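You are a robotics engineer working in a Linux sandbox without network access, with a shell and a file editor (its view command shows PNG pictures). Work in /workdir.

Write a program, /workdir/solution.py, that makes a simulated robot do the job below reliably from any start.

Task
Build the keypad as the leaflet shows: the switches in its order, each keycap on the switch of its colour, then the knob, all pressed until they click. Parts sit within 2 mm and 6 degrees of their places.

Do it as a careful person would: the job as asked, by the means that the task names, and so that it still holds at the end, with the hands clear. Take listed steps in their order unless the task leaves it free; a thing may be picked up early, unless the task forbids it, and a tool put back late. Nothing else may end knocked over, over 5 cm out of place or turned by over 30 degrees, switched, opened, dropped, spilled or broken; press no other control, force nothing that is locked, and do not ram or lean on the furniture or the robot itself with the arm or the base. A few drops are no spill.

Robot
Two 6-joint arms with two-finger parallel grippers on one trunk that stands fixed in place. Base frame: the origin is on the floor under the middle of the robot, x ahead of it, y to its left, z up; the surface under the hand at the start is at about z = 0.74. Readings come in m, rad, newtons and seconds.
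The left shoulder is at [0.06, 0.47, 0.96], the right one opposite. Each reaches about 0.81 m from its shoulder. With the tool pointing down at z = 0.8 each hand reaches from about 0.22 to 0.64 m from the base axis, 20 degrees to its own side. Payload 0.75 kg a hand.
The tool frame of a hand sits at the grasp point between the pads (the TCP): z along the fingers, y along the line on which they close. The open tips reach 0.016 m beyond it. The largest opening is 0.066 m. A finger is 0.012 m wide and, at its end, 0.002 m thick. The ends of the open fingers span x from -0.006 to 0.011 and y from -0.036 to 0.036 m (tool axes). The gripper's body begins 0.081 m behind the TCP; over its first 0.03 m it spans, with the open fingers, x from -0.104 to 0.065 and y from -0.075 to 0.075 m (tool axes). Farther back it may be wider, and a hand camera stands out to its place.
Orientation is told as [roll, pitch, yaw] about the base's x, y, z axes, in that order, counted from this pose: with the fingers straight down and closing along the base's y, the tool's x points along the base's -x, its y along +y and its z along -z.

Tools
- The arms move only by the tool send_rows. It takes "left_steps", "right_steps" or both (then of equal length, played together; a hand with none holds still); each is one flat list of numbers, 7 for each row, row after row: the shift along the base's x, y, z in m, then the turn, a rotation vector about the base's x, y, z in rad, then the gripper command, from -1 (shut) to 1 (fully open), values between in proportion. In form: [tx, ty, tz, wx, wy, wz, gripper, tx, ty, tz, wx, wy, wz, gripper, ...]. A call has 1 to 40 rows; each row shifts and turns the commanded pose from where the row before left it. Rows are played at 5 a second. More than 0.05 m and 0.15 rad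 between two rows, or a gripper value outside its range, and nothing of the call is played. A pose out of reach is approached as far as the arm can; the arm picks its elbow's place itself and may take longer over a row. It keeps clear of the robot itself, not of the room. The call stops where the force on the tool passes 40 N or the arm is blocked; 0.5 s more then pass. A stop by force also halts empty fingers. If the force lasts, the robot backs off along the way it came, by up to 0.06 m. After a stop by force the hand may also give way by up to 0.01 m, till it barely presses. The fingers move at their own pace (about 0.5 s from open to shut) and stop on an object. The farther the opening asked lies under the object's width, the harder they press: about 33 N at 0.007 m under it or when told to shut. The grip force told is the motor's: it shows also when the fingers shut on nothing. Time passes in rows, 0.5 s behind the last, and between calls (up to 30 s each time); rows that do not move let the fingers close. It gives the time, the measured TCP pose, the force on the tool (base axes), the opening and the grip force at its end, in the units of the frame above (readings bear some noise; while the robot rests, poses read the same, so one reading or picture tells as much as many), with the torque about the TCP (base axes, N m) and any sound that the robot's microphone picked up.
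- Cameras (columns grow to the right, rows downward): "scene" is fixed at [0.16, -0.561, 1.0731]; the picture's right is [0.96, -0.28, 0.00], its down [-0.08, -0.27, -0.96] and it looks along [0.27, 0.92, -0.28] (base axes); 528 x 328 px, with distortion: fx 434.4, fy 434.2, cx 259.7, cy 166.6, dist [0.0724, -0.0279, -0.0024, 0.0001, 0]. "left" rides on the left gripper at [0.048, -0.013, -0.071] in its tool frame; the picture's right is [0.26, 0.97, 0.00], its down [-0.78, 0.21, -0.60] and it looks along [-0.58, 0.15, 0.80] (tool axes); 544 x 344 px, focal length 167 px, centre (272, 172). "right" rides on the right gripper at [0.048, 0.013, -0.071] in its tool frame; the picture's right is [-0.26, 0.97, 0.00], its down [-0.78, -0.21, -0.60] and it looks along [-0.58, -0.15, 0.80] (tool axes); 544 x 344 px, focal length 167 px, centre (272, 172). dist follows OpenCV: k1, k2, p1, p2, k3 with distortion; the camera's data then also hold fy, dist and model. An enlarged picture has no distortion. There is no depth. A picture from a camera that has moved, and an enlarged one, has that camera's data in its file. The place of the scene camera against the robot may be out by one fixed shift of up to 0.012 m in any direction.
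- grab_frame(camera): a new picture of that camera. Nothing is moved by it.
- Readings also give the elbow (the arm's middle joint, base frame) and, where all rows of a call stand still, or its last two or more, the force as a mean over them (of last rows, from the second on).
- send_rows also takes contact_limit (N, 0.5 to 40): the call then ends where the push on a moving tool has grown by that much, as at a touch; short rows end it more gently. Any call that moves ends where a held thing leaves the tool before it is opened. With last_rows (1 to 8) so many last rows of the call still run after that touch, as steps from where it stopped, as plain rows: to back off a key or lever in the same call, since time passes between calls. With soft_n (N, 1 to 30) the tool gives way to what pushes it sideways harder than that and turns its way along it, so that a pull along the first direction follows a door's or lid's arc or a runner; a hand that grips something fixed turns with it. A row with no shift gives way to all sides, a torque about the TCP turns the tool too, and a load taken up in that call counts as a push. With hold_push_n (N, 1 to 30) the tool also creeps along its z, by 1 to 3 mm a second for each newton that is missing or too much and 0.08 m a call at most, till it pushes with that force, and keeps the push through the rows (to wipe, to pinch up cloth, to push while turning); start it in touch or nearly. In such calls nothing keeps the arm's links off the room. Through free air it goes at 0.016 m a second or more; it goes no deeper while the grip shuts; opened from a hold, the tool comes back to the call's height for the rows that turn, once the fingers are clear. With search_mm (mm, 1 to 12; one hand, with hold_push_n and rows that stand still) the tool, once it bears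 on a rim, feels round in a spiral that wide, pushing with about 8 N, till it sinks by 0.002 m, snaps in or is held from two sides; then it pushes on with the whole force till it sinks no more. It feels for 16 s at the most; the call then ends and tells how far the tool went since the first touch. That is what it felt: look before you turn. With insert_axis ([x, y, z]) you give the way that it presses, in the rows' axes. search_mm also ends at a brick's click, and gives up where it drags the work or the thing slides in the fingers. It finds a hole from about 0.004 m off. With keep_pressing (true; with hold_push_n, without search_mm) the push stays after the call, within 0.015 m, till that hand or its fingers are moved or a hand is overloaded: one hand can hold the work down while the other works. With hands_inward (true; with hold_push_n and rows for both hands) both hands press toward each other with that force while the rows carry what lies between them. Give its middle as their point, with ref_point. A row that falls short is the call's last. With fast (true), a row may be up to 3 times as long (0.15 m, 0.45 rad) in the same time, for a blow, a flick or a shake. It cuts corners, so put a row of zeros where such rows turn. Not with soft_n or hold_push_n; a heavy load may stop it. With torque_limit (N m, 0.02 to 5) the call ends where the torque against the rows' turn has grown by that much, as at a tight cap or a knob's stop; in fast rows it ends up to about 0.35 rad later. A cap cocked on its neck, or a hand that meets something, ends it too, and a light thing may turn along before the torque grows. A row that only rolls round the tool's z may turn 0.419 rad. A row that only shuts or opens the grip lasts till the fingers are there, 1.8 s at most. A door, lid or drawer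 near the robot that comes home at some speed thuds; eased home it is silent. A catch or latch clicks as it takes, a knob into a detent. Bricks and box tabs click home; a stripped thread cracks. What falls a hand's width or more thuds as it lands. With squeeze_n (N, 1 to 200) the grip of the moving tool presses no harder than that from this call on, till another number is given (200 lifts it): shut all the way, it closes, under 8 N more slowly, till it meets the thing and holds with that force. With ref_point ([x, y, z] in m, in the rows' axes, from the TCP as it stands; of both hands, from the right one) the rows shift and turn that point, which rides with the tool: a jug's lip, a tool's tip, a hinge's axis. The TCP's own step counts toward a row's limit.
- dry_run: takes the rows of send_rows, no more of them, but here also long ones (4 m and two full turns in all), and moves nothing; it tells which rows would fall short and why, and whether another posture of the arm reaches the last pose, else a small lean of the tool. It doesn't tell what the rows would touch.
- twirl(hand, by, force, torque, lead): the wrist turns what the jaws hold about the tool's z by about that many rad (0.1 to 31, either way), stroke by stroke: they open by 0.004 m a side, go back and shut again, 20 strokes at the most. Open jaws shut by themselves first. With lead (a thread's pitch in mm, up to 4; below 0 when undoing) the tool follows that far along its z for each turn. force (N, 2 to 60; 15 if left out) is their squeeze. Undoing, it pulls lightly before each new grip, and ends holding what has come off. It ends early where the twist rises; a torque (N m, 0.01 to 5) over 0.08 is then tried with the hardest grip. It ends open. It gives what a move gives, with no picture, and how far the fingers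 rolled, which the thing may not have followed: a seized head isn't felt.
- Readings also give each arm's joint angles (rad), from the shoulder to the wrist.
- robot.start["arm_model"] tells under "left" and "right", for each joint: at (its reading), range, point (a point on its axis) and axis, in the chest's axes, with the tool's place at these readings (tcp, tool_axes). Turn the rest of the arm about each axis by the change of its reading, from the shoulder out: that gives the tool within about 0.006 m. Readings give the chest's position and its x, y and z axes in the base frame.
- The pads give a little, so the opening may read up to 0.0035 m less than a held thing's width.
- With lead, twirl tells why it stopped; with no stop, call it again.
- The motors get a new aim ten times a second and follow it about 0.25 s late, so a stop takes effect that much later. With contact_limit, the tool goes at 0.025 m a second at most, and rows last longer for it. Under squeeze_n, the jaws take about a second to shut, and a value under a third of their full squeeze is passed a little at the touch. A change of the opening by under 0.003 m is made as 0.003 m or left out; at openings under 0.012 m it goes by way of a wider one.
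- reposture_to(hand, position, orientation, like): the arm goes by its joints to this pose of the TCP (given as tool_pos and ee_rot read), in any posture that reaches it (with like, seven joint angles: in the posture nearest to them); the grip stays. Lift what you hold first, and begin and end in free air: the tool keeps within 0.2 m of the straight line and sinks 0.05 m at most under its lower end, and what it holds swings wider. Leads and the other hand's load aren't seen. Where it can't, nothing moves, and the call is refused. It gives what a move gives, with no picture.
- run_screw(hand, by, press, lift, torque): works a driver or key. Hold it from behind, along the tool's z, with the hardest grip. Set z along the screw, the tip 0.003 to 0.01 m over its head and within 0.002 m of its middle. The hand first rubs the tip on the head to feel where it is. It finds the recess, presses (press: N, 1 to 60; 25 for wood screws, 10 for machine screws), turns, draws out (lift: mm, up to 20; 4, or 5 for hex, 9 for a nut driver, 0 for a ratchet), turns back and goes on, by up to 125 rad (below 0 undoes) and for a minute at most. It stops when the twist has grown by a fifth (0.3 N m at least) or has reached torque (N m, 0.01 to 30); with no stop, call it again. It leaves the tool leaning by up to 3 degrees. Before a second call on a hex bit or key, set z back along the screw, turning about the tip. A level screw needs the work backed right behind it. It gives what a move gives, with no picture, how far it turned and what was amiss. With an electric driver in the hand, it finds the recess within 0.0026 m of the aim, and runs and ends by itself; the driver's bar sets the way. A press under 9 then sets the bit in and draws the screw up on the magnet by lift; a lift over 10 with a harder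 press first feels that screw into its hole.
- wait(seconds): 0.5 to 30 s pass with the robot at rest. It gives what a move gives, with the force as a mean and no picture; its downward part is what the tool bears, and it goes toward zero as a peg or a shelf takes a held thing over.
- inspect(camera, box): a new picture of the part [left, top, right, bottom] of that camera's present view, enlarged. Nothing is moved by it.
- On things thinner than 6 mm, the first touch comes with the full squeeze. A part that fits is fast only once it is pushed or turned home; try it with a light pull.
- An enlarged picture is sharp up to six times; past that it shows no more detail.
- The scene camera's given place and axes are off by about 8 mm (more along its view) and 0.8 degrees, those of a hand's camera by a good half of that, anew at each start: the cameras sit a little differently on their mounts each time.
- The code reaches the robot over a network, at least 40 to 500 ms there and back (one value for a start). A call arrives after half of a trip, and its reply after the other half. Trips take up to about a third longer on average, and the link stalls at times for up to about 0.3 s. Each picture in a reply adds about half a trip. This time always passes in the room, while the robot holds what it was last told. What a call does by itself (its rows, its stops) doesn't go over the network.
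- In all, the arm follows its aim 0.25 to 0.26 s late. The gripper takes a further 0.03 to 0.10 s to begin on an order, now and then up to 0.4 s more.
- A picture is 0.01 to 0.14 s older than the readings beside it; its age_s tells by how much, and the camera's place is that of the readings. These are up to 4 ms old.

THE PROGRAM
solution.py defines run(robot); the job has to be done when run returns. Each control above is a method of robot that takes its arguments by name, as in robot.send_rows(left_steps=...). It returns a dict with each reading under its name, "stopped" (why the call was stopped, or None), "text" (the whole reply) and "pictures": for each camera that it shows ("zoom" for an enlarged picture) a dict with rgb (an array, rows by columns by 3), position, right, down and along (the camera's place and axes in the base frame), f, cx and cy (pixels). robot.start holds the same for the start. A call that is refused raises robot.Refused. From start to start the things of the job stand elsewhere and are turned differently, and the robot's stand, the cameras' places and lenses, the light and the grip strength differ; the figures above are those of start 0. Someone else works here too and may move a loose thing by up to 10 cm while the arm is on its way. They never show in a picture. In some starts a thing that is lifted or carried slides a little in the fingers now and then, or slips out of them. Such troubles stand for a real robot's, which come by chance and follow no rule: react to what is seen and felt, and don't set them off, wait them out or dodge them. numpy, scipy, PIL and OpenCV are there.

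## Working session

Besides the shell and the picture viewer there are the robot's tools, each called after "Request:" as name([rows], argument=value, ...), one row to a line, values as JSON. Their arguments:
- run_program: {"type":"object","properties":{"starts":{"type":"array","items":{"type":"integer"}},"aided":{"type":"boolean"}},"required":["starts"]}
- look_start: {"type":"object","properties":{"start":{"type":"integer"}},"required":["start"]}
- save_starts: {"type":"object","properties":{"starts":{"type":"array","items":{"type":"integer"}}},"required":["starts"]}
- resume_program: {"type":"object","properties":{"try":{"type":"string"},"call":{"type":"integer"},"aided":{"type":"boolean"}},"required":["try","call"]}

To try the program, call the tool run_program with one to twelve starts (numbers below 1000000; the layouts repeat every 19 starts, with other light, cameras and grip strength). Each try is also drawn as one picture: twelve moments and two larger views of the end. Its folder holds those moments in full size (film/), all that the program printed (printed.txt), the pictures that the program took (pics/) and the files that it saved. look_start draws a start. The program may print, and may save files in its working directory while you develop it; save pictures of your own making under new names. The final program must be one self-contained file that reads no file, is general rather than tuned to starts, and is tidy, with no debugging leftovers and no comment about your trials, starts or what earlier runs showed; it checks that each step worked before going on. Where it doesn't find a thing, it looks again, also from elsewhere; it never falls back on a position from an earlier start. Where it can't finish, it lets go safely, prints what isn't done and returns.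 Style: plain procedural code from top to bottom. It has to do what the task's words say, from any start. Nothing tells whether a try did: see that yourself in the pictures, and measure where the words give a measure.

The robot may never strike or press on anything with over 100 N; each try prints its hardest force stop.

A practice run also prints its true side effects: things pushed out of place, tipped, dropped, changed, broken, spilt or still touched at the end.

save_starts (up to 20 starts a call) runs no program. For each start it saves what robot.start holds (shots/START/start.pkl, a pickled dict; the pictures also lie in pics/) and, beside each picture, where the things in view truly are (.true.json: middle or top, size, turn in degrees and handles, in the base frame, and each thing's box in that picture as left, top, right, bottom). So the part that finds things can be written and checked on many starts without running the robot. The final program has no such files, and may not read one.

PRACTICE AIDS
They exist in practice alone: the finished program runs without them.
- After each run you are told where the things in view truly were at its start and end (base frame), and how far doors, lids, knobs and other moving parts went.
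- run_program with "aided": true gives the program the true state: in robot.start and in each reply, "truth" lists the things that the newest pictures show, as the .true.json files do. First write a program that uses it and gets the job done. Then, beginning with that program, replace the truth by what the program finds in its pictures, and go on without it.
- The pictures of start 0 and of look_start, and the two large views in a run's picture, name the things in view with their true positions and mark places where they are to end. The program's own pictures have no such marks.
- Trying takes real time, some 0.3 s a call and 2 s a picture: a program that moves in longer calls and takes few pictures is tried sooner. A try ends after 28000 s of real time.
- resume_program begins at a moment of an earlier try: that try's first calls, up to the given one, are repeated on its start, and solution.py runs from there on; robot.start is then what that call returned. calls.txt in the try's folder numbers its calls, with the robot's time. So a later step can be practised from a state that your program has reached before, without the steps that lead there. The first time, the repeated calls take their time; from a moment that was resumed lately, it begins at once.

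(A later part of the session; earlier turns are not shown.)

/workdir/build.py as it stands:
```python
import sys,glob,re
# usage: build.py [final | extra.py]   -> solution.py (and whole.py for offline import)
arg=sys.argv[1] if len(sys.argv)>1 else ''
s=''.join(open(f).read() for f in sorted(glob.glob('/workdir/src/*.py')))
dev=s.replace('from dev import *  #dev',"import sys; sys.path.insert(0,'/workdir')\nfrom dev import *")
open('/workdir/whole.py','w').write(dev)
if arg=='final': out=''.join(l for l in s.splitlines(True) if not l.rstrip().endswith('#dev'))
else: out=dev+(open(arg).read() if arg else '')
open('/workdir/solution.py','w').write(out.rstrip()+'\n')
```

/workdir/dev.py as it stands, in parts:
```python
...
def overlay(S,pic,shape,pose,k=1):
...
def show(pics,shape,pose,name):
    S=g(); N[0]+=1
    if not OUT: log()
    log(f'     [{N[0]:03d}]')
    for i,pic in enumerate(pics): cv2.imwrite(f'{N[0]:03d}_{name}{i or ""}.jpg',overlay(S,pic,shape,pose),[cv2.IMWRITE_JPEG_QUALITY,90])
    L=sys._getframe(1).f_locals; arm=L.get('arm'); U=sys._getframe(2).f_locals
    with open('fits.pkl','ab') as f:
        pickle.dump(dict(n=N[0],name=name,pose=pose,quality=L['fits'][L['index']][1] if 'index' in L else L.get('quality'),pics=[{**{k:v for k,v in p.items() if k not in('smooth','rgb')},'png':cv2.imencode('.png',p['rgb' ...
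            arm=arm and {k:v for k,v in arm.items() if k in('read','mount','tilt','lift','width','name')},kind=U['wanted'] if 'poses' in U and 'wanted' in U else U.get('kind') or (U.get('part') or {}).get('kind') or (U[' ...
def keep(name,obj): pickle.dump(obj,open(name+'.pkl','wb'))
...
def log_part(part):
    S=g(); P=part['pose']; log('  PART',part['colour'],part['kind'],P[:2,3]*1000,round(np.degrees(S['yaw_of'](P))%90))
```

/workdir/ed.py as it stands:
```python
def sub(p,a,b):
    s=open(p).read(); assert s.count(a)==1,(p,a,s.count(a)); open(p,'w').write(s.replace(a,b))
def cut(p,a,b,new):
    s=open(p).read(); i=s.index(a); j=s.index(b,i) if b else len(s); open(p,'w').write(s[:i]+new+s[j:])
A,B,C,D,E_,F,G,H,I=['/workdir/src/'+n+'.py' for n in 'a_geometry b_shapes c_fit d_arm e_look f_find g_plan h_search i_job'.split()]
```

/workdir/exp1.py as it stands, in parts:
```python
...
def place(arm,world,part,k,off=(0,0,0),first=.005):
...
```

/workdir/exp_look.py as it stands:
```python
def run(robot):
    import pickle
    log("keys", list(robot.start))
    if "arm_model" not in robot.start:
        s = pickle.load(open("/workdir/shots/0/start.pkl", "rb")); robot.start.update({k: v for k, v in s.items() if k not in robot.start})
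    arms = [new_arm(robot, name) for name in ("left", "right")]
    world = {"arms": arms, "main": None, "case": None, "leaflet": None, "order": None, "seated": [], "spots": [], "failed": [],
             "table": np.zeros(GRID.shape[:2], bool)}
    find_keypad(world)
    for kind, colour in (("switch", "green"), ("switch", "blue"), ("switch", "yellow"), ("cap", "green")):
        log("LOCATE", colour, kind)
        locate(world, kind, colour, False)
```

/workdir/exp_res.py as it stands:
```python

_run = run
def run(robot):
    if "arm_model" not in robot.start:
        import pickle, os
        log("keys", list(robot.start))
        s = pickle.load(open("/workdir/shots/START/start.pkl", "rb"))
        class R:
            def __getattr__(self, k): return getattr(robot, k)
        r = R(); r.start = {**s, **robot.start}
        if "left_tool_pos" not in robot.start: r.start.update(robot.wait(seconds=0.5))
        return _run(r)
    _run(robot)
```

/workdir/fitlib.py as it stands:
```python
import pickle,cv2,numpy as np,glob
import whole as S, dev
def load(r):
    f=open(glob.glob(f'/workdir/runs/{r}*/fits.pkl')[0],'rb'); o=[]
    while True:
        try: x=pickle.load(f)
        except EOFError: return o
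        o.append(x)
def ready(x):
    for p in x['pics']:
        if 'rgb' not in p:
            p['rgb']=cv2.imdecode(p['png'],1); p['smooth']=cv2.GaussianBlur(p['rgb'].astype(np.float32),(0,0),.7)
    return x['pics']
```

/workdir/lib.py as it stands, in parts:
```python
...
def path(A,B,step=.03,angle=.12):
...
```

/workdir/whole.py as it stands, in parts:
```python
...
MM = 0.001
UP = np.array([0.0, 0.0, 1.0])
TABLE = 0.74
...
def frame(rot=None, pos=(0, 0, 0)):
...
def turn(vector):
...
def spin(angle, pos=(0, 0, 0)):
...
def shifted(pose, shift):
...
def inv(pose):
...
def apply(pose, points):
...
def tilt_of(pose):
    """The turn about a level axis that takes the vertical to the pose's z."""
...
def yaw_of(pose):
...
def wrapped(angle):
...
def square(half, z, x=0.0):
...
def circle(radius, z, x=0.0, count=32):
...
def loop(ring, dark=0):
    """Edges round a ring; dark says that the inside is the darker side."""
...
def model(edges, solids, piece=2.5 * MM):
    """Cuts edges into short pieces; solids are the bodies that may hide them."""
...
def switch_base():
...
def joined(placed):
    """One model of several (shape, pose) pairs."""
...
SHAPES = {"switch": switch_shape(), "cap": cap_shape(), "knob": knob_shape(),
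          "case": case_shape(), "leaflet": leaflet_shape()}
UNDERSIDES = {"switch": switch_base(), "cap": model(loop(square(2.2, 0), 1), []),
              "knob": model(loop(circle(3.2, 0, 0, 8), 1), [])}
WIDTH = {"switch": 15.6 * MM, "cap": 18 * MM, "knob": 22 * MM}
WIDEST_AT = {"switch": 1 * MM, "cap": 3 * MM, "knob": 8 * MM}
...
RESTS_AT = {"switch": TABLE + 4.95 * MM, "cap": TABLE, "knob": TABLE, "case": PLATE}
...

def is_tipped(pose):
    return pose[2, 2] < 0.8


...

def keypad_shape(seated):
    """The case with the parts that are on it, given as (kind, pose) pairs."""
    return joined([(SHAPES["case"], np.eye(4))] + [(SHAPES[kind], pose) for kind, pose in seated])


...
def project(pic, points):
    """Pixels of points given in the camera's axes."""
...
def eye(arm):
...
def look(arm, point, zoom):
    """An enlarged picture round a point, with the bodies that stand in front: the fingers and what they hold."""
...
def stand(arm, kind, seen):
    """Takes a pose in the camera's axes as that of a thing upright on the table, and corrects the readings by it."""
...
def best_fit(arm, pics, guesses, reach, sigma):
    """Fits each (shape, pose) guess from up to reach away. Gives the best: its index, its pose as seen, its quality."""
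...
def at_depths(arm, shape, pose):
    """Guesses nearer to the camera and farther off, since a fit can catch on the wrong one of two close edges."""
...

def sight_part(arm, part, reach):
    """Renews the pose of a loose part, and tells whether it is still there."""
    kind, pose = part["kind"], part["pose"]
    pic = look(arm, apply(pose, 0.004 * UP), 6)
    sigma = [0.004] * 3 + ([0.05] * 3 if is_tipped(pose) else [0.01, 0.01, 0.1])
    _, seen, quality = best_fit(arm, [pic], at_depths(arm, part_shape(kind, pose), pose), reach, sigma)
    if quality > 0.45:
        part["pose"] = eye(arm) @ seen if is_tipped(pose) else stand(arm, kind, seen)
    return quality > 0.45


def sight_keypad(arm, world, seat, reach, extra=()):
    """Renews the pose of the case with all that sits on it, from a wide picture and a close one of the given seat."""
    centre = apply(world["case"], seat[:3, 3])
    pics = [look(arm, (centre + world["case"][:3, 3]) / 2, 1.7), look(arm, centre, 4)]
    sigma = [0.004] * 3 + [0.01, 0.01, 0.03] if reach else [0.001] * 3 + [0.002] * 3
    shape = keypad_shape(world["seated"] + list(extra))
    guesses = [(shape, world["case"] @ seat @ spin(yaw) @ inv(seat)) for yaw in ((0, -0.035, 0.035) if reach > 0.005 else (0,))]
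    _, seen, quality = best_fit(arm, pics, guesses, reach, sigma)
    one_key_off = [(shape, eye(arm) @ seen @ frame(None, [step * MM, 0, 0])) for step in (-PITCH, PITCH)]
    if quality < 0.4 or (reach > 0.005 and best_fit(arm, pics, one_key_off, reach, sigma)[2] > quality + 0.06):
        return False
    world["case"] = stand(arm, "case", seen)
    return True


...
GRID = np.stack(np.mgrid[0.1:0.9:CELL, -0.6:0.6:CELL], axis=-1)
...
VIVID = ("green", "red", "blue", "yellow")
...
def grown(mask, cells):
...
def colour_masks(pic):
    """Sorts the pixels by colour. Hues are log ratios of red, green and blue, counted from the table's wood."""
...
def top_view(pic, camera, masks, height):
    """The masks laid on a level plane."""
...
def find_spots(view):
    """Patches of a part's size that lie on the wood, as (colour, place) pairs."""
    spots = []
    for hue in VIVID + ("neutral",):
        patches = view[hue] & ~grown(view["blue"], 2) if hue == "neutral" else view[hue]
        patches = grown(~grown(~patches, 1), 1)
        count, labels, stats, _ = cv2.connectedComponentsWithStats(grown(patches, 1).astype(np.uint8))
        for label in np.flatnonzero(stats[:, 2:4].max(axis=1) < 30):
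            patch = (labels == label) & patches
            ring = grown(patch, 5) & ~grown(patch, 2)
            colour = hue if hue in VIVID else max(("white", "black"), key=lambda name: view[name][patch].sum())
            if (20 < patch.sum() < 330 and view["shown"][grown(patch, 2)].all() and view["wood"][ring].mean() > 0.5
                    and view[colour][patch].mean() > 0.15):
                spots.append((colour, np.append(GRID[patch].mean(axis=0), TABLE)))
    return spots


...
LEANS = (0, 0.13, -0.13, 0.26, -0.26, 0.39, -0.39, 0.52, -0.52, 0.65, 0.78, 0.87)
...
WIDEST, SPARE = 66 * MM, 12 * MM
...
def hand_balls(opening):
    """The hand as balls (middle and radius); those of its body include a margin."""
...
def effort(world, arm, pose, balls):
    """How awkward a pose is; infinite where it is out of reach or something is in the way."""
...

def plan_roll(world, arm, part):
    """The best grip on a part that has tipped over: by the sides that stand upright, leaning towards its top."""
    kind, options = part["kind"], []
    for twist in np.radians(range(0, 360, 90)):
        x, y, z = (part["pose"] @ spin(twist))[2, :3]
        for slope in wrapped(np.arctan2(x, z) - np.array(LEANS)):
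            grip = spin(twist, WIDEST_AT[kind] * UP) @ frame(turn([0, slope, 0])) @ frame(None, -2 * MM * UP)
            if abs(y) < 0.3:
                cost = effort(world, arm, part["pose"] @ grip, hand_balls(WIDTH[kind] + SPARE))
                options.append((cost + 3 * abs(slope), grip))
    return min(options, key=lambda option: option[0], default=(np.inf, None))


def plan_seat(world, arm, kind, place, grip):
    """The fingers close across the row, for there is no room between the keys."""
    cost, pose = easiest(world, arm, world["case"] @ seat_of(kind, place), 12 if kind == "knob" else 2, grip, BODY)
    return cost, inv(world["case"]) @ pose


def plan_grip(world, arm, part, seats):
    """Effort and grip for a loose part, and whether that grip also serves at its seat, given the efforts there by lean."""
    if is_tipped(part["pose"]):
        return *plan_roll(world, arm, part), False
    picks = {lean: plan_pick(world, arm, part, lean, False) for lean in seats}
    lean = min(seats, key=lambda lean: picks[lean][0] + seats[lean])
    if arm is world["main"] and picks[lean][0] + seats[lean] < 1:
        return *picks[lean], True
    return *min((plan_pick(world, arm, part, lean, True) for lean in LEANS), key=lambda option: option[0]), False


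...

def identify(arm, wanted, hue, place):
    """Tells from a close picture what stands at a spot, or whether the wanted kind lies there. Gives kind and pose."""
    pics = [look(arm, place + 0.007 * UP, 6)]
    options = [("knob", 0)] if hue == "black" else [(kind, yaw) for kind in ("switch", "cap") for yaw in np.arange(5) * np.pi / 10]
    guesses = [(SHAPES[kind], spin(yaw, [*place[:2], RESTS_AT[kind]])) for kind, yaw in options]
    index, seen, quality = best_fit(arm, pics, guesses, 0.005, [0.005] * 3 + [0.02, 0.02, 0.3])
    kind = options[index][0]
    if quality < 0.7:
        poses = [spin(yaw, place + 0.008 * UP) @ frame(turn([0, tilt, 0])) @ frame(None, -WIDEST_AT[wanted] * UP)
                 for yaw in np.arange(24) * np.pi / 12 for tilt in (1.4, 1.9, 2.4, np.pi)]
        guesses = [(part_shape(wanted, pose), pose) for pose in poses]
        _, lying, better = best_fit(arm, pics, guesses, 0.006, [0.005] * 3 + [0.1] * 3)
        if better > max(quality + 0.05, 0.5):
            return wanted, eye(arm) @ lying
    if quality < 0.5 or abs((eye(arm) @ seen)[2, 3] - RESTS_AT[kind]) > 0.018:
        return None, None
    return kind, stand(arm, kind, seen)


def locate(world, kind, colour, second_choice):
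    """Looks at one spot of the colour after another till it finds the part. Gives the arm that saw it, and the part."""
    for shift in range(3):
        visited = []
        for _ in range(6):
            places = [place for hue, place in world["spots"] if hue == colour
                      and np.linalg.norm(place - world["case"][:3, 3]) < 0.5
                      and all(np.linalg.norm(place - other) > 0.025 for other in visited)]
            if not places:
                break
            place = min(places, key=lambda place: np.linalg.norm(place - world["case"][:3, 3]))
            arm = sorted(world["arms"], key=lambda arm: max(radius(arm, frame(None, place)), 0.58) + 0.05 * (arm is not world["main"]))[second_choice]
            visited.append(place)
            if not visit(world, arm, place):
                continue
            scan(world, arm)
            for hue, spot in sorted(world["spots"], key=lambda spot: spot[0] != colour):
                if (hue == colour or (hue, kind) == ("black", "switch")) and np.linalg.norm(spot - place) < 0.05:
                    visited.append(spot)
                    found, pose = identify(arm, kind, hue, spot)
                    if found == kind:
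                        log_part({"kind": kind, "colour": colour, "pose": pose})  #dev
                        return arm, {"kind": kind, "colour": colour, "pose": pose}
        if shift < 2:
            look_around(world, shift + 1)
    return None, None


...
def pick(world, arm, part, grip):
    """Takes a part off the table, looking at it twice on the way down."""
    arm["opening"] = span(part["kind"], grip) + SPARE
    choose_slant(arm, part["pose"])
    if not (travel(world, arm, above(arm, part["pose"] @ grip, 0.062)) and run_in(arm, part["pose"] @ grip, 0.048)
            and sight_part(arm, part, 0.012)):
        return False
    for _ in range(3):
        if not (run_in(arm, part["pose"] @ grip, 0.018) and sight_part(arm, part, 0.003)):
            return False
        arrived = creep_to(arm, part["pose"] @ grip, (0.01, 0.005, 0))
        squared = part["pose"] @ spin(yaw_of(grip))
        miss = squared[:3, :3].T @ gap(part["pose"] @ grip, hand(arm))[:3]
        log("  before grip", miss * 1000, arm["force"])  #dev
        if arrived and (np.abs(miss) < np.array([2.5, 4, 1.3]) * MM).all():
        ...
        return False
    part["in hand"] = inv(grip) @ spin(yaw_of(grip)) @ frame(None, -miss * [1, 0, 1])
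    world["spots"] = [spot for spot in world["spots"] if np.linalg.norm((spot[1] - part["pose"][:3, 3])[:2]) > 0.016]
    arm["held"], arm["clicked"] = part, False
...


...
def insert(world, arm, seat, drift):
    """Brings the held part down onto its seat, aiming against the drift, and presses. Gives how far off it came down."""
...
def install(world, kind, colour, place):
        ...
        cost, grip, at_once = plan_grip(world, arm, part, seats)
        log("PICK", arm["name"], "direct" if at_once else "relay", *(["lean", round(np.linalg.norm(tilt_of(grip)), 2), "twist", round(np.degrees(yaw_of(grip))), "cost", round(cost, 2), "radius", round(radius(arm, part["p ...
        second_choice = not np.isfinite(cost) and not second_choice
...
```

View /workdir/tmp/t.png

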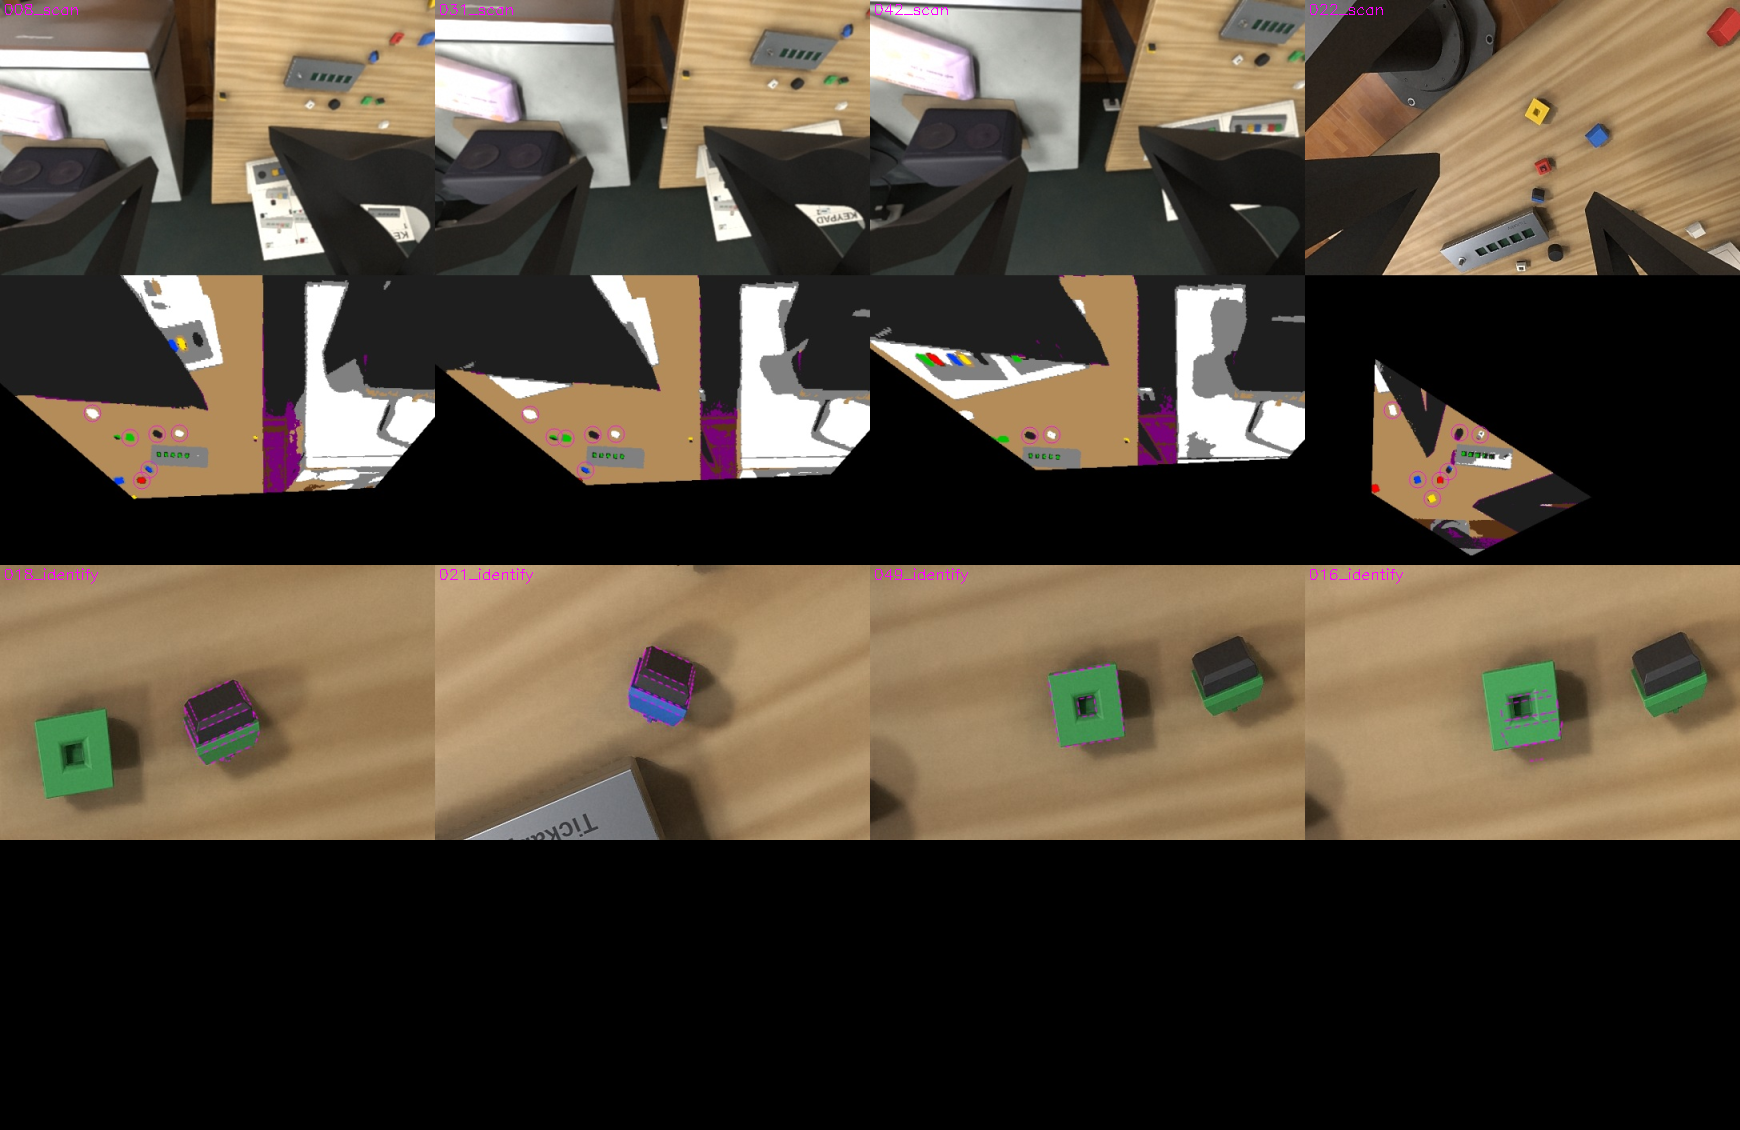

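```bash
cd /workdir && cat > tmp/spt.py <<'E'
import sys; sys.path.insert(0,'/workdir')
from fitlib import *
from whole import *
def spots2(view):
    spots = []
    for hue in VIVID + ("neutral",):
        patches = view[hue] & ~grown(view["blue"], 2) if hue == "neutral" else view[hue]
        patches = grown(~grown(~patches, 1), 1)
        count, labels, stats, _ = cv2.connectedComponentsWithStats(grown(patches, 1).astype(np.uint8))
        for label in np.flatnonzero(stats[:, 2:4].max(axis=1) < 30):
            patch = (labels == label) & patches
            ring = grown(patch, 5) & ~grown(patch, 2)
            colour = hue if hue in VIVID else max(("white", "black"), key=lambda name: view[name][patch].sum())
            if ((8 if hue in VIVID else 20) < patch.sum() < 330 and view["shown"][grown(patch, 2)].all() and view["wood"][ring].mean() > 0.5
                    and view[colour][patch].mean() > 0.15 and patch.sum()<=20):
                spots.append((colour, np.append(GRID[patch].mean(axis=0), TABLE),int(patch.sum()),int((~view['wood'][grown(patch,3)]).sum())))
    return spots
X=[x|{'run':'031'} for x in load('031') if x['name']=='scan']
X+=pickle.load(open('tmp/all_scan.pkl','rb'))[::3]
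for x in X:
    p=ready(x)[0]; v=top_view(p,x['eye'],colour_masks(p),TABLE+.008)
    s=spots2(v)
    if s: print(x['run'],x['n'],*[f"{c}({q[0]*1000:.0f},{q[1]*1000:.0f}) {a} {b};" for c,q,a,b in s])
    x['pics']=None
E
python3 tmp/spt.py | head -70
```

```text
031 1 green(459,274) 12 32;
031 2 blue(363,184) 18 69;
031 4 green(462,281) 19 37;
031 5 green(462,284) 17 43;
031 8 green(453,272) 20 48; yellow(451,-105) 16 26;
031 9 yellow(452,-107) 19 34;
031 14 green(464,294) 17 44;
031 19 green(464,290) 13 40;
031 22 blue(367,199) 14 51;
031 25 green(470,292) 11 30; blue(373,202) 18 67;
031 26 blue(373,204) 16 65; yellow(891,268) 14 18;
031 27 green(472,298) 17 41;
031 31 yellow(448,-105) 14 24;
031 33 blue(367,200) 16 52;
031 36 green(468,289) 14 32; blue(370,200) 14 68;
031 37 yellow(441,-85) 15 45;
031 38 green(471,296) 17 41;
031 42 yellow(445,-110) 11 28;
031 44 blue(368,199) 16 50;
031 47 green(463,293) 20 40;
027_start231 58 yellow(344,-125) 15 32;
027_start232 3 yellow(815,161) 18 32;
027_start232 22 yellow(778,124) 11 17;
027_start232 131 yellow(780,131) 11 19;
027_start234 2 yellow(889,116) 16 21;
027_start236 11 green(414,-50) 16 47;
027_start242 3 yellow(314,-20) 9 24;
028_start256 38 yellow(513,275) 14 23;
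028_start260 9 yellow(820,-357) 17 45;
028_start261 3 yellow(317,-17) 13 28;
```

```bash
cd /workdir && cat > tmp/hole.py <<'E'
import sys; sys.path.insert(0,'/workdir')
from fitlib import *
from whole import *
X={x['n']:x for x in load('031')}
ims=[]
for n in (49,18,21):
    x=X[n]; p=ready(x)[0]; pose=x['pose']; k=x['kind']
    sh=joined([(SHAPES[k],np.eye(4)),(UNDERSIDES[k],np.eye(4))])
    c=project(p,apply(pose,[0,0,.001])).astype(int)
    o=dev.overlay(vars(S),p,sh,pose,4)[4*(c[1]-70):4*(c[1]+70),4*(c[0]-70):4*(c[0]+70)]
    ims.append(o)
    W=x['arm']; E_=frame(W['tilt']@W['read'][:3,:3],W['read'][:3,3])@W['mount']
    print(n,k,np.degrees(np.linalg.norm(tilt_of(E_@pose))),(E_@pose)[:3,3],(E_@pose)[2,:3])
cv2.imwrite('tmp/t.png',np.hstack(ims))
E
python3 tmp/hole.py
```

```text
49 cap 171.62407114228597 [0.46 0.26 0.75] [ 0.   -0.15 -0.99]
18 switch 107.21589223854961 [0.46 0.29 0.75] [-0.96  0.01 -0.3 ]
21 switch 109.35825123420945 [0.37 0.2  0.75] [-0.94  0.03 -0.33]
```

View /workdir/tmp/t.png

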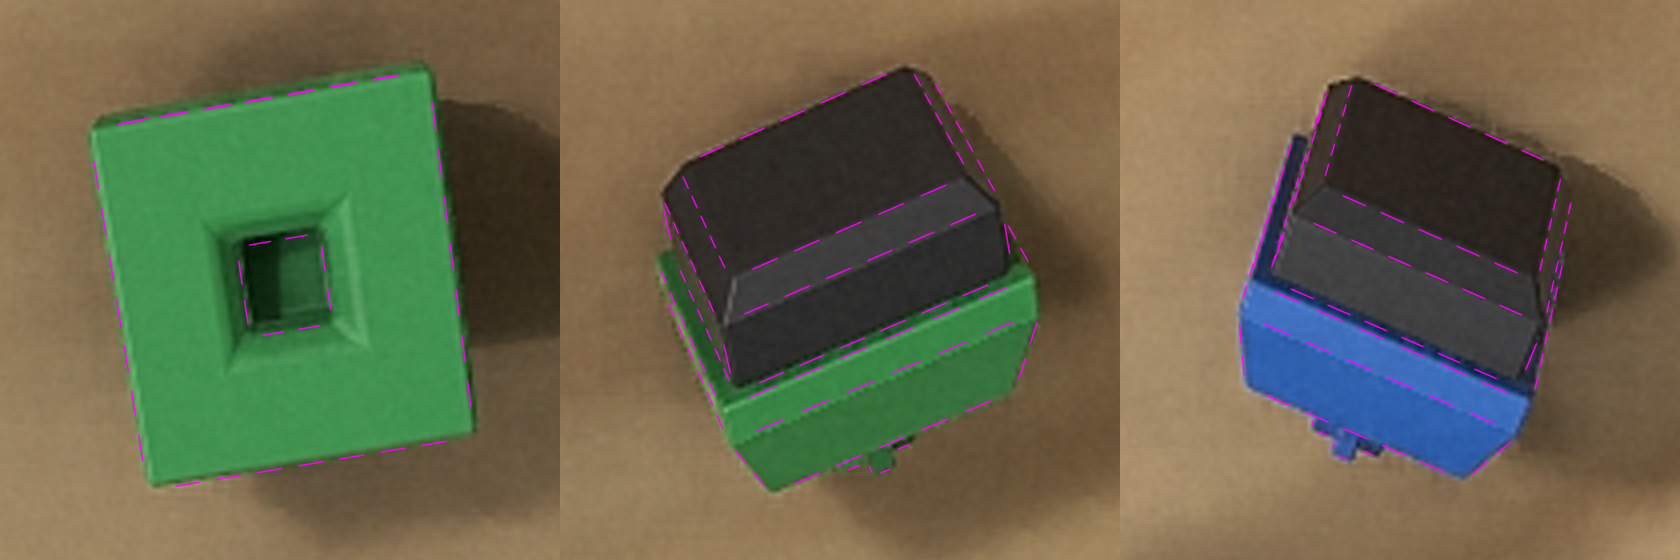

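```bash
cd /workdir && sed -i 's|"/workdir/shots/0/start.pkl"|"/workdir/shots/247/start.pkl"|; s|for kind, colour in (.*|for kind, colour in (("switch", "white"), ("cap", "white"), ("switch", "blue")):|' exp_look.py && python3 build.py exp_look.py
```

```text
(no output)
```

Request:
resume_program(try="029_start247", call=252)

```text
start 247: the program ran to its end; ended at 516 s after 34 calls; force stops 0; side effects: none; picture: runs/032_start247/film.png
truly, at the start (base frame, m): keypad case middle [0.396, 0.113, 0.756], turned -94.0 degrees; green key switch middle [0.438, 0.294, 0.748], turned -66.0 degrees; green keycap middle [0.453, 0.225, 0.746], turned -94.0 degrees; red key switch middle [0.333, 0.227, 0.748], turned 85.0 degrees; red keycap middle [0.308, 0.415, 0.746], turned -62.0 degrees; white key switch middle [0.465, 0.118, 0.748], turned 155.0 degrees; white keycap middle [0.523, 0.367, 0.746], turned -74.0 degrees; blue key switch middle [0.385, 0.219, 0.748], turned 118.0 degrees; blue keycap middle [0.335, 0.294, 0.746], turned 16.0 degrees; yellow key switch middle [0.469, -0.069, 0.748], turned -143.0 degrees; yellow keycap middle [0.285, 0.26, 0.746], turned 0.0 degrees; keypad knob middle [0.476, 0.178, 0.748], turned 121.0 degrees; keypad leaflet middle [0.711, 0.221, 0.873], turned -78.0 degrees
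truly, at the end (base frame, m): keypad case middle [0.396, 0.113, 0.756], turned -94.0 degrees; green key switch middle [0.44, 0.294, 0.748], turned -66.0 degrees; green keycap middle [0.455, 0.222, 0.746], turned -88.0 degrees; red key switch middle [0.333, 0.228, 0.748], turned 85.0 degrees; red keycap middle [0.276, 0.362, 0.746], turned -63.0 degrees; white key switch middle [0.445, 0.129, 0.748], turned 155.0 degrees; white keycap middle [0.524, 0.36, 0.748], turned 107.0 degrees; blue key switch middle [0.385, 0.22, 0.748], turned 118.0 degrees; blue keycap middle [0.335, 0.295, 0.746], turned 16.0 degrees; yellow key switch middle [0.469, -0.068, 0.748], turned -143.0 degrees; yellow keycap middle [0.28, 0.263, 0.746], turned 2.0 degrees; keypad knob middle [0.476, 0.178, 0.748], turned 128.0 degrees; keypad leaflet middle [0.711, 0.221, 0.873], turned -78.0 degrees; speaker volume knob middle [0.625, -0.445, 0.91], turned to 0.0 degrees (shut 0.0, open 270.0)
truly, parts that move: speaker volume knob turns from 0 (shut) to 270 (open) degrees: 0 at the start, 0 to 0 on the way, 0 at the end
```

Request:
resume_program(try="029_start263", call=259)

```text
start 263: the program ran to its end; ended at 425 s after 40 calls; force stops 0; side effects: none; picture: runs/033_start263/film.png
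truly, at the start (base frame, m): keypad case middle [0.452, 0.076, 0.756], turned -178.0 degrees; green key switch middle [0.36, -0.009, 0.748], turned 126.0 degrees; green keycap middle [0.53, 0.279, 0.746], turned -76.0 degrees; red key switch middle [0.41, -0.02, 0.748], turned 52.0 degrees; red keycap middle [0.343, 0.093, 0.746], turned -134.0 degrees; white key switch middle [0.416, 0.155, 0.748], turned 42.0 degrees; white keycap middle [0.409, 0.378, 0.746], turned -119.0 degrees; blue key switch middle [0.366, 0.273, 0.748], turned 32.0 degrees; blue keycap middle [0.502, 0.146, 0.746], turned -83.0 degrees; yellow key switch middle [0.273, 0.278, 0.748], turned 60.0 degrees; yellow keycap middle [0.359, 0.177, 0.746], turned -180.0 degrees; keypad knob middle [0.379, 0.223, 0.748], turned 168.0 degrees; keypad leaflet middle [0.689, 0.221, 0.873], turned -95.0 degrees
truly, at the end (base frame, m): keypad case middle [0.452, 0.076, 0.756], turned -178.0 degrees; green key switch middle [0.36, -0.008, 0.748], turned 125.0 degrees; green keycap middle [0.536, 0.278, 0.746], turned -67.0 degrees; red key switch middle [0.413, -0.02, 0.748], turned 52.0 degrees; red keycap middle [0.344, 0.093, 0.746], turned -134.0 degrees; white key switch middle [0.445, 0.203, 0.748], turned -66.0 degrees; white keycap middle [0.412, 0.38, 0.746], turned -119.0 degrees; blue key switch middle [0.364, 0.249, 0.748], turned 31.0 degrees; blue keycap middle [0.502, 0.159, 0.746], turned -77.0 degrees; yellow key switch middle [0.273, 0.281, 0.748], turned 59.0 degrees; yellow keycap middle [0.36, 0.177, 0.746], turned -179.0 degrees; keypad knob middle [0.38, 0.224, 0.748], turned 168.0 degrees; keypad leaflet middle [0.689, 0.221, 0.873], turned -95.0 degrees; speaker volume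 knob middle [0.625, -0.445, 0.91], turned to 0.0 degrees (shut 0.0, open 270.0)
truly, parts that move: speaker volume knob turns from 0 (shut) to 270 (open) degrees: 0 at the start, 0 to 0 on the way, 0 at the end
```

```bash
cd /workdir && for r in 032 033; do grep "identify\|LOCATE\|PART" runs/${r}_*/dev.txt | cut -c1-170; done; cat > tmp/hole.py <<'E'
import sys; sys.path.insert(0,'/workdir')
from fitlib import *
from whole import *
ims=[]
for r in ('032','033'):
  for x in load(r):
    if x['name']!='identify' or not x['lying']: continue
    p=ready(x)[0]; pose=x['pose']; k=x['kind']
    sh=joined([(SHAPES[k],np.eye(4)),(UNDERSIDES[k],np.eye(4))])
    c=project(p,apply(pose,[0,0,.003])).astype(int)
    ims.append(dev.overlay(vars(S),p,sh,pose,3)[3*(c[1]-70):3*(c[1]+70),3*(c[0]-70):3*(c[0]+70)])
    W=x['arm']; E_=frame(W['tilt']@W['read'][:3,:3],W['read'][:3,3])@W['mount']
    print(r,x['n'],k,x['quality'],np.degrees(np.linalg.norm(tilt_of(E_@pose))),(E_@pose)[:3,3],(E_@pose)[2,:3])
cv2.imwrite('tmp/t.png',np.hstack(ims[:4]))
E
python3 tmp/hole.py
```

```text
LOCATE white switch
  fit identify [0.33 0.35 0.34 0.35 0.32 0.31 0.33 0.28 0.35 0.33] vs guess [ 2.37  0.03 -4.18  0.05 -0.49 -0.02] tilt [ 1.5  0.8 -0. ] -0.4
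  fit identify [0.52 0.52 0.52 0.61 0.86] vs guess [0.28 0.3  0.41 2.33 3.65 4.09] tilt [ 1.5  0.8 -0. ] -0.4
  PART white switch [446.83 124.38] 64
LOCATE white cap
  fit identify [0.31 0.31 0.26 0.34 0.35 0.31 0.36 0.27 0.31 0.33] vs guess [ 3.63  3.32 -2.63 -0.48  0.03  2.27] tilt [ 1.5  0.8 -0. ] -0.4
  fit identify [0.43 0.44 0.44 0.58 0.67] vs guess [  5.59  -2.14 -19.54   3.2    5.44   3.93] tilt [ 1.5  0.8 -0. ] -0.4
  PART white cap [454.05 121.01] 64
LOCATE blue switch
  fit identify [0.36 0.95 0.95 0.3  0.26 0.23 0.33 0.4  0.23 0.27] vs guess [ 0.24  0.24 -0.61  0.46 -0.38 -8.85] tilt [ 1.5  0.8 -0. ] -0.4
  PART blue switch [383.77 215.67] 27
LOCATE white switch
  fit identify [0.32 0.8  0.81 0.28 0.26 0.24 0.52 0.53 0.27 0.23] vs guess [-0.4   0.55  2.22  0.75  0.16 -7.78] tilt [ 3.1 -2.6  0. ] -1.0
  PART white switch [444.45 203.22] 28
LOCATE white cap
  fit identify [0.34 0.83 0.83 0.3  0.29 0.24 0.22 0.49 0.3  0.25] vs guess [ 0.16  0.31 -0.26  0.47 -0.56 -7.79] tilt [ 2.4 -2.7  0. ] -3.1
  fit identify [0.18 0.17 0.16 0.44 0.42 0.27 0.25 0.23 0.8  0.8 ] vs guess [ 1.75  0.43 -1.58 -0.38 -0.58 -7.26] tilt [ 2.  -2.1  0. ] -2.9
  PART white cap [409.8  379.13] 65
LOCATE blue switch
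  fit identify [0.15 0.37 0.16 0.16 0.17 0.23 0.58 0.24 0.2  0.16] vs guess [ 0.36  0.06  1.05  1.07  0.73 -1.48] tilt [ 2.4 -1.5  0. ] -1.1
  fit identify [0.39 0.39 0.39 0.4  0.42] vs guess [-1.14 -1.03  1.57 -5.05 -4.88  0.98] tilt [ 2.4 -1.5  0. ] -1.1
  fit identify [0.19 0.26 0.32 0.23 0.2  0.2  0.2  0.25 0.23 0.23] vs guess [ 2.2  -0.06 -2.07  0.04 -0.72 -1.26] tilt [ 1.3 -2.2  0. ] -2.2
  fit identify [0.47 0.53 0.54 0.88 0.89] vs guess [ 0.89 -0.15 -2.05 -3.73  2.83 -9.46] tilt [ 1.3 -2.2  0. ] -2.2
  PART blue switch [365.11 244.83] 36
032 16 switch 0.8623692989349365 75.89648987875543 [0.45 0.12 0.75] [-0.97 -0.01  0.24]
032 19 cap 0.6727492809295654 73.91125506255665 [0.45 0.12 0.73] [-0.96 -0.    0.28]
033 22 switch 0.4168391823768616 140.47112692289133 [0.5  0.16 0.75] [-0.63  0.11 -0.77]
033 25 switch 0.8851229548454285 75.64635521553366 [0.37 0.24 0.75] [-0.97  0.02  0.25]
```

View /workdir/tmp/t.png

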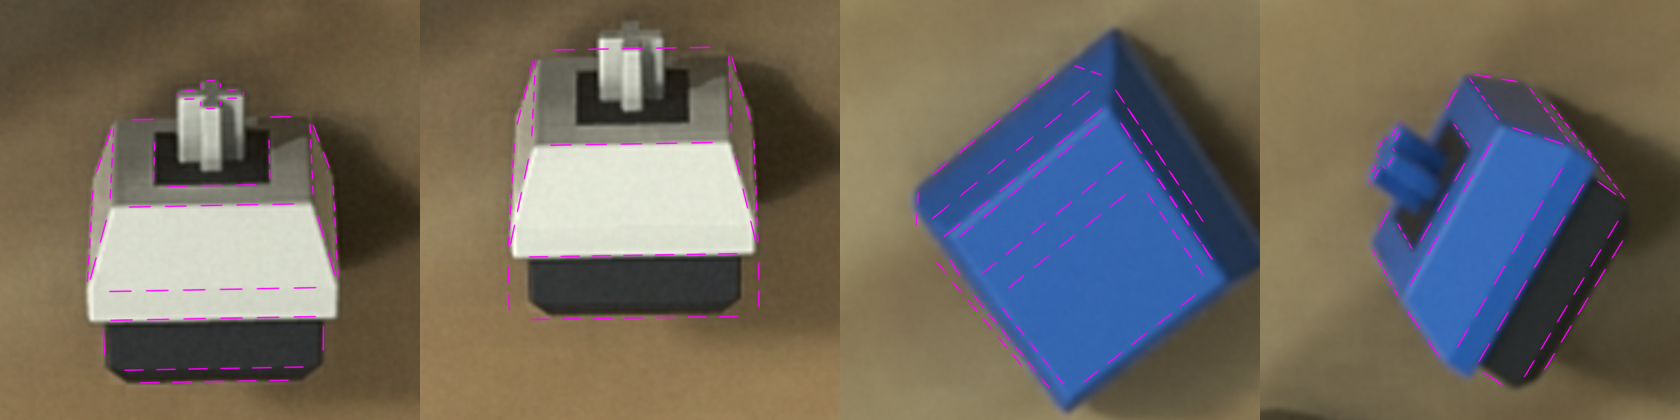

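```bash
cd /workdir && python3 - <<'E'
from ed import *
cut(B,'UNDERSIDES =','WIDTH =','''UNDERSIDES = {"switch": switch_base(), "cap": model(loop(square(3.7, 0), 1), []),
              "knob": model(loop(circle(3.5, 0, 0, 8), 1), [])}
TIPPED = {"switch": np.radians([76, 110, 137]), "cap": np.radians([90, 105.5, 180]), "knob": np.radians([90, 180])}
''')
cut(B,'def is_tipped(','def keypad_shape','''def lying(kind, tilt):
    """The pose of a part that has tipped over by an angle, in the axes of an upright one at its place."""
    pose = frame(turn([0, tilt, 0])) @ frame(None, -WIDEST_AT[kind] * UP)
    lowest = min(apply(pose, shape[kind]["pieces"])[..., 2].min() for shape in (SHAPES, UNDERSIDES))
    return shifted(pose, (TABLE - RESTS_AT[kind] - lowest) * UP)


def loose_shape(kind, tilt):
    """A part as it rests on the table; its underside counts only where it has tipped over."""
    return joined([(shape[kind], lying(kind, tilt)) for shape in (SHAPES, UNDERSIDES)]) if tilt else SHAPES[kind]


''')
cut(E_,'def sight_part(','def sight_keypad(','''def sight_part(arm, part, reach):
    """Renews the pose of a loose part, and tells whether it is still there."""
    pic = look(arm, apply(part["pose"], 0.004 * UP), 6)
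    guesses = at_depths(arm, loose_shape(part["kind"], part["tilt"]), part["pose"])
    _, seen, quality = best_fit(arm, [pic], guesses, reach, [0.004] * 3 + [0.01, 0.01, 0.1])
    if quality > 0.45:
        part["pose"] = stand(arm, part["kind"], seen)
    return quality > 0.45


''')
cut(H,'def identify(','def locate(','''def identify(arm, kind, hue, place):
    """Tells from a close picture whether a part of this kind rests at a spot. Gives its tilt and pose, or None."""
    pic = look(arm, place + 0.007 * UP, 6)
    upright = [(other, 0, yaw) for other in (("knob",) if hue == "black" else ("switch", "cap")) for yaw in range(0, 90, 18)]
    tipped = [(kind, tilt, yaw) for tilt in TIPPED[kind] for yaw in range(0, 360, 15)]
    best, needed = None, 0.5
    for options in (upright, tipped):
        guesses = [(loose_shape(other, tilt), spin(np.radians(yaw), [*place[:2], RESTS_AT[other]])) for other, tilt, yaw in options]
        index, seen, quality = best_fit(arm, [pic], guesses, 0.005, [0.005] * 3 + [0.02, 0.02, 0.3])
        if quality > needed and abs((eye(arm) @ seen)[2, 3] - RESTS_AT[options[index][0]]) < 0.018:
            best = (*options[index][:2], seen)
        if quality > 0.75:
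            break
        needed = max(quality + 0.05, 0.6)
    return {"tilt": best[1], "pose": stand(arm, kind, best[2])} if best and best[0] == kind else None


''')
cut(H,'            for hue, spot in sorted(world["spots"]','        if shift < 2','''            for hue, spot in sorted(world["spots"], key=lambda spot: spot[0] != colour):
                if (hue == colour or (hue, kind) == ("black", "switch")) and np.linalg.norm(spot - place) < 0.05:
                    visited.append(spot)
                    found = identify(arm, kind, hue, spot)
                    if found:
                        log_part({"kind": kind, "colour": colour, **found})  #dev
                        return arm, {"kind": kind, "colour": colour, **found}
''')
cut(G,'def plan_roll(','def plan_seat(','''def plan_roll(world, arm, part):
    """The best grip on a part that has tipped over: by the sides that stand upright, leaning towards its top."""
    kind, options = part["kind"], []
    middle = apply(lying(kind, part["tilt"]), WIDEST_AT[kind] * UP)
    for twist in (0, np.pi):
        for lean in LEANS:
            grip = spin(twist, middle) @ frame(turn([0, -lean, 0])) @ frame(None, -2 * MM * UP)
            cost = effort(world, arm, part["pose"] @ grip, hand_balls(WIDTH[kind] + SPARE))
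            options.append((cost + 3 * abs(wrapped(lean + part["tilt"] * np.cos(twist))), grip))
    return min(options, key=lambda option: option[0])


''')
sub(G,'if is_tipped(part["pose"]):','if part["tilt"]:')
sub(I,'''    part["in hand"] = inv(grip) @ spin(yaw_of(grip)) @ frame(None, -miss * [1, 0, 1])
''','''    twist = yaw_of(grip)
    part["in hand"] = inv(grip) @ spin(twist) @ shifted(lying(part["kind"], part["tilt"] * np.cos(twist)), -miss * [1, 0, 1])
''')
sub(I,'round(np.linalg.norm(tilt_of(part["pose"])), 2), "hand", round(np.linalg.norm(tilt_of(part["pose"] @ grip)), 2)]','round(part["tilt"], 2)]')
sub(F,'''            if (20 < patch.sum() < 330 and view["shown"][grown(patch, 2)].all() and view["wood"][ring].mean() > 0.5
                    and view[colour][patch].mean() > 0.15):''','''            if ((8 if hue in VIVID else 20) < patch.sum() < 330 and view["shown"][grown(patch, 2)].all()
                    and view["wood"][ring].mean() > 0.5 and view[colour][patch].mean() > 0.15):''')
sub('dev.py',"""kind=U['wanted'] if 'poses' in U and 'wanted' in U else U.get('kind') or (U.get('part') or {}).get('kind') or (U['options'][L['index']][0] if 'options' in U else None),lying='poses' in U,""","""kind=U['options'][L['index']][0] if 'options' in U else U.get('kind') or (U.get('part') or {}).get('kind'),tilt=U['options'][L['index']][1] if 'options' in U else (U.get('part') or {}).get('tilt',0),""")
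sub('dev.py',"round(np.degrees(S['yaw_of'](P))%90))","round(np.degrees(S['yaw_of'](P))%90),'tilt',round(np.degrees(part['tilt'])))")
E
sed -i 's|shots/START|shots/0|' exp_res.py; python3 build.py exp_res.py; python3 -c "
from whole import *
for k in TIPPED:
    print(k,np.abs(lying(k,0)-np.eye(4)).max(),[ (apply(lying(k,t),WIDEST_AT[k]*UP)[2]+RESTS_AT[k]-TABLE).round(4) for t in TIPPED[k]])"
```

```text
switch 9.540979117872439e-18 [np.float64(0.0079), np.float64(0.0077), np.float64(0.0081)]
cap 0.0 [np.float64(0.0089), np.float64(0.0088), np.float64(0.0083)]
knob 0.0 [np.float64(0.0109), np.float64(0.0079)]
```

Request:
resume_program(try="029_start0", call=286)

```text
start 0: the program ran to its end; ended at 611 s after 106 calls; force stops 0; side effects: none; picture: runs/034_start0/film.png
truly, at the start (base frame, m): keypad case middle [0.396, 0.113, 0.756], turned -94.0 degrees; green key switch middle [0.438, 0.294, 0.748], turned -66.0 degrees; green keycap middle [0.453, 0.225, 0.746], turned -94.0 degrees; red key switch middle [0.333, 0.227, 0.748], turned 85.0 degrees; red keycap middle [0.308, 0.415, 0.746], turned -62.0 degrees; white key switch middle [0.465, 0.118, 0.748], turned 155.0 degrees; white keycap middle [0.523, 0.367, 0.746], turned -74.0 degrees; blue key switch middle [0.385, 0.219, 0.748], turned 118.0 degrees; blue keycap middle [0.335, 0.294, 0.746], turned 16.0 degrees; yellow key switch middle [0.469, -0.069, 0.748], turned -143.0 degrees; yellow keycap middle [0.285, 0.26, 0.746], turned 0.0 degrees; keypad knob middle [0.476, 0.178, 0.748], turned 121.0 degrees; keypad leaflet middle [0.711, 0.221, 0.873], turned -78.0 degrees
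truly, at the end (base frame, m): 
Not done: green switch, red switch, white switch, blue switch, yellow switch, green cap, red cap, white cap, blue cap, yellow cap, black knob
```

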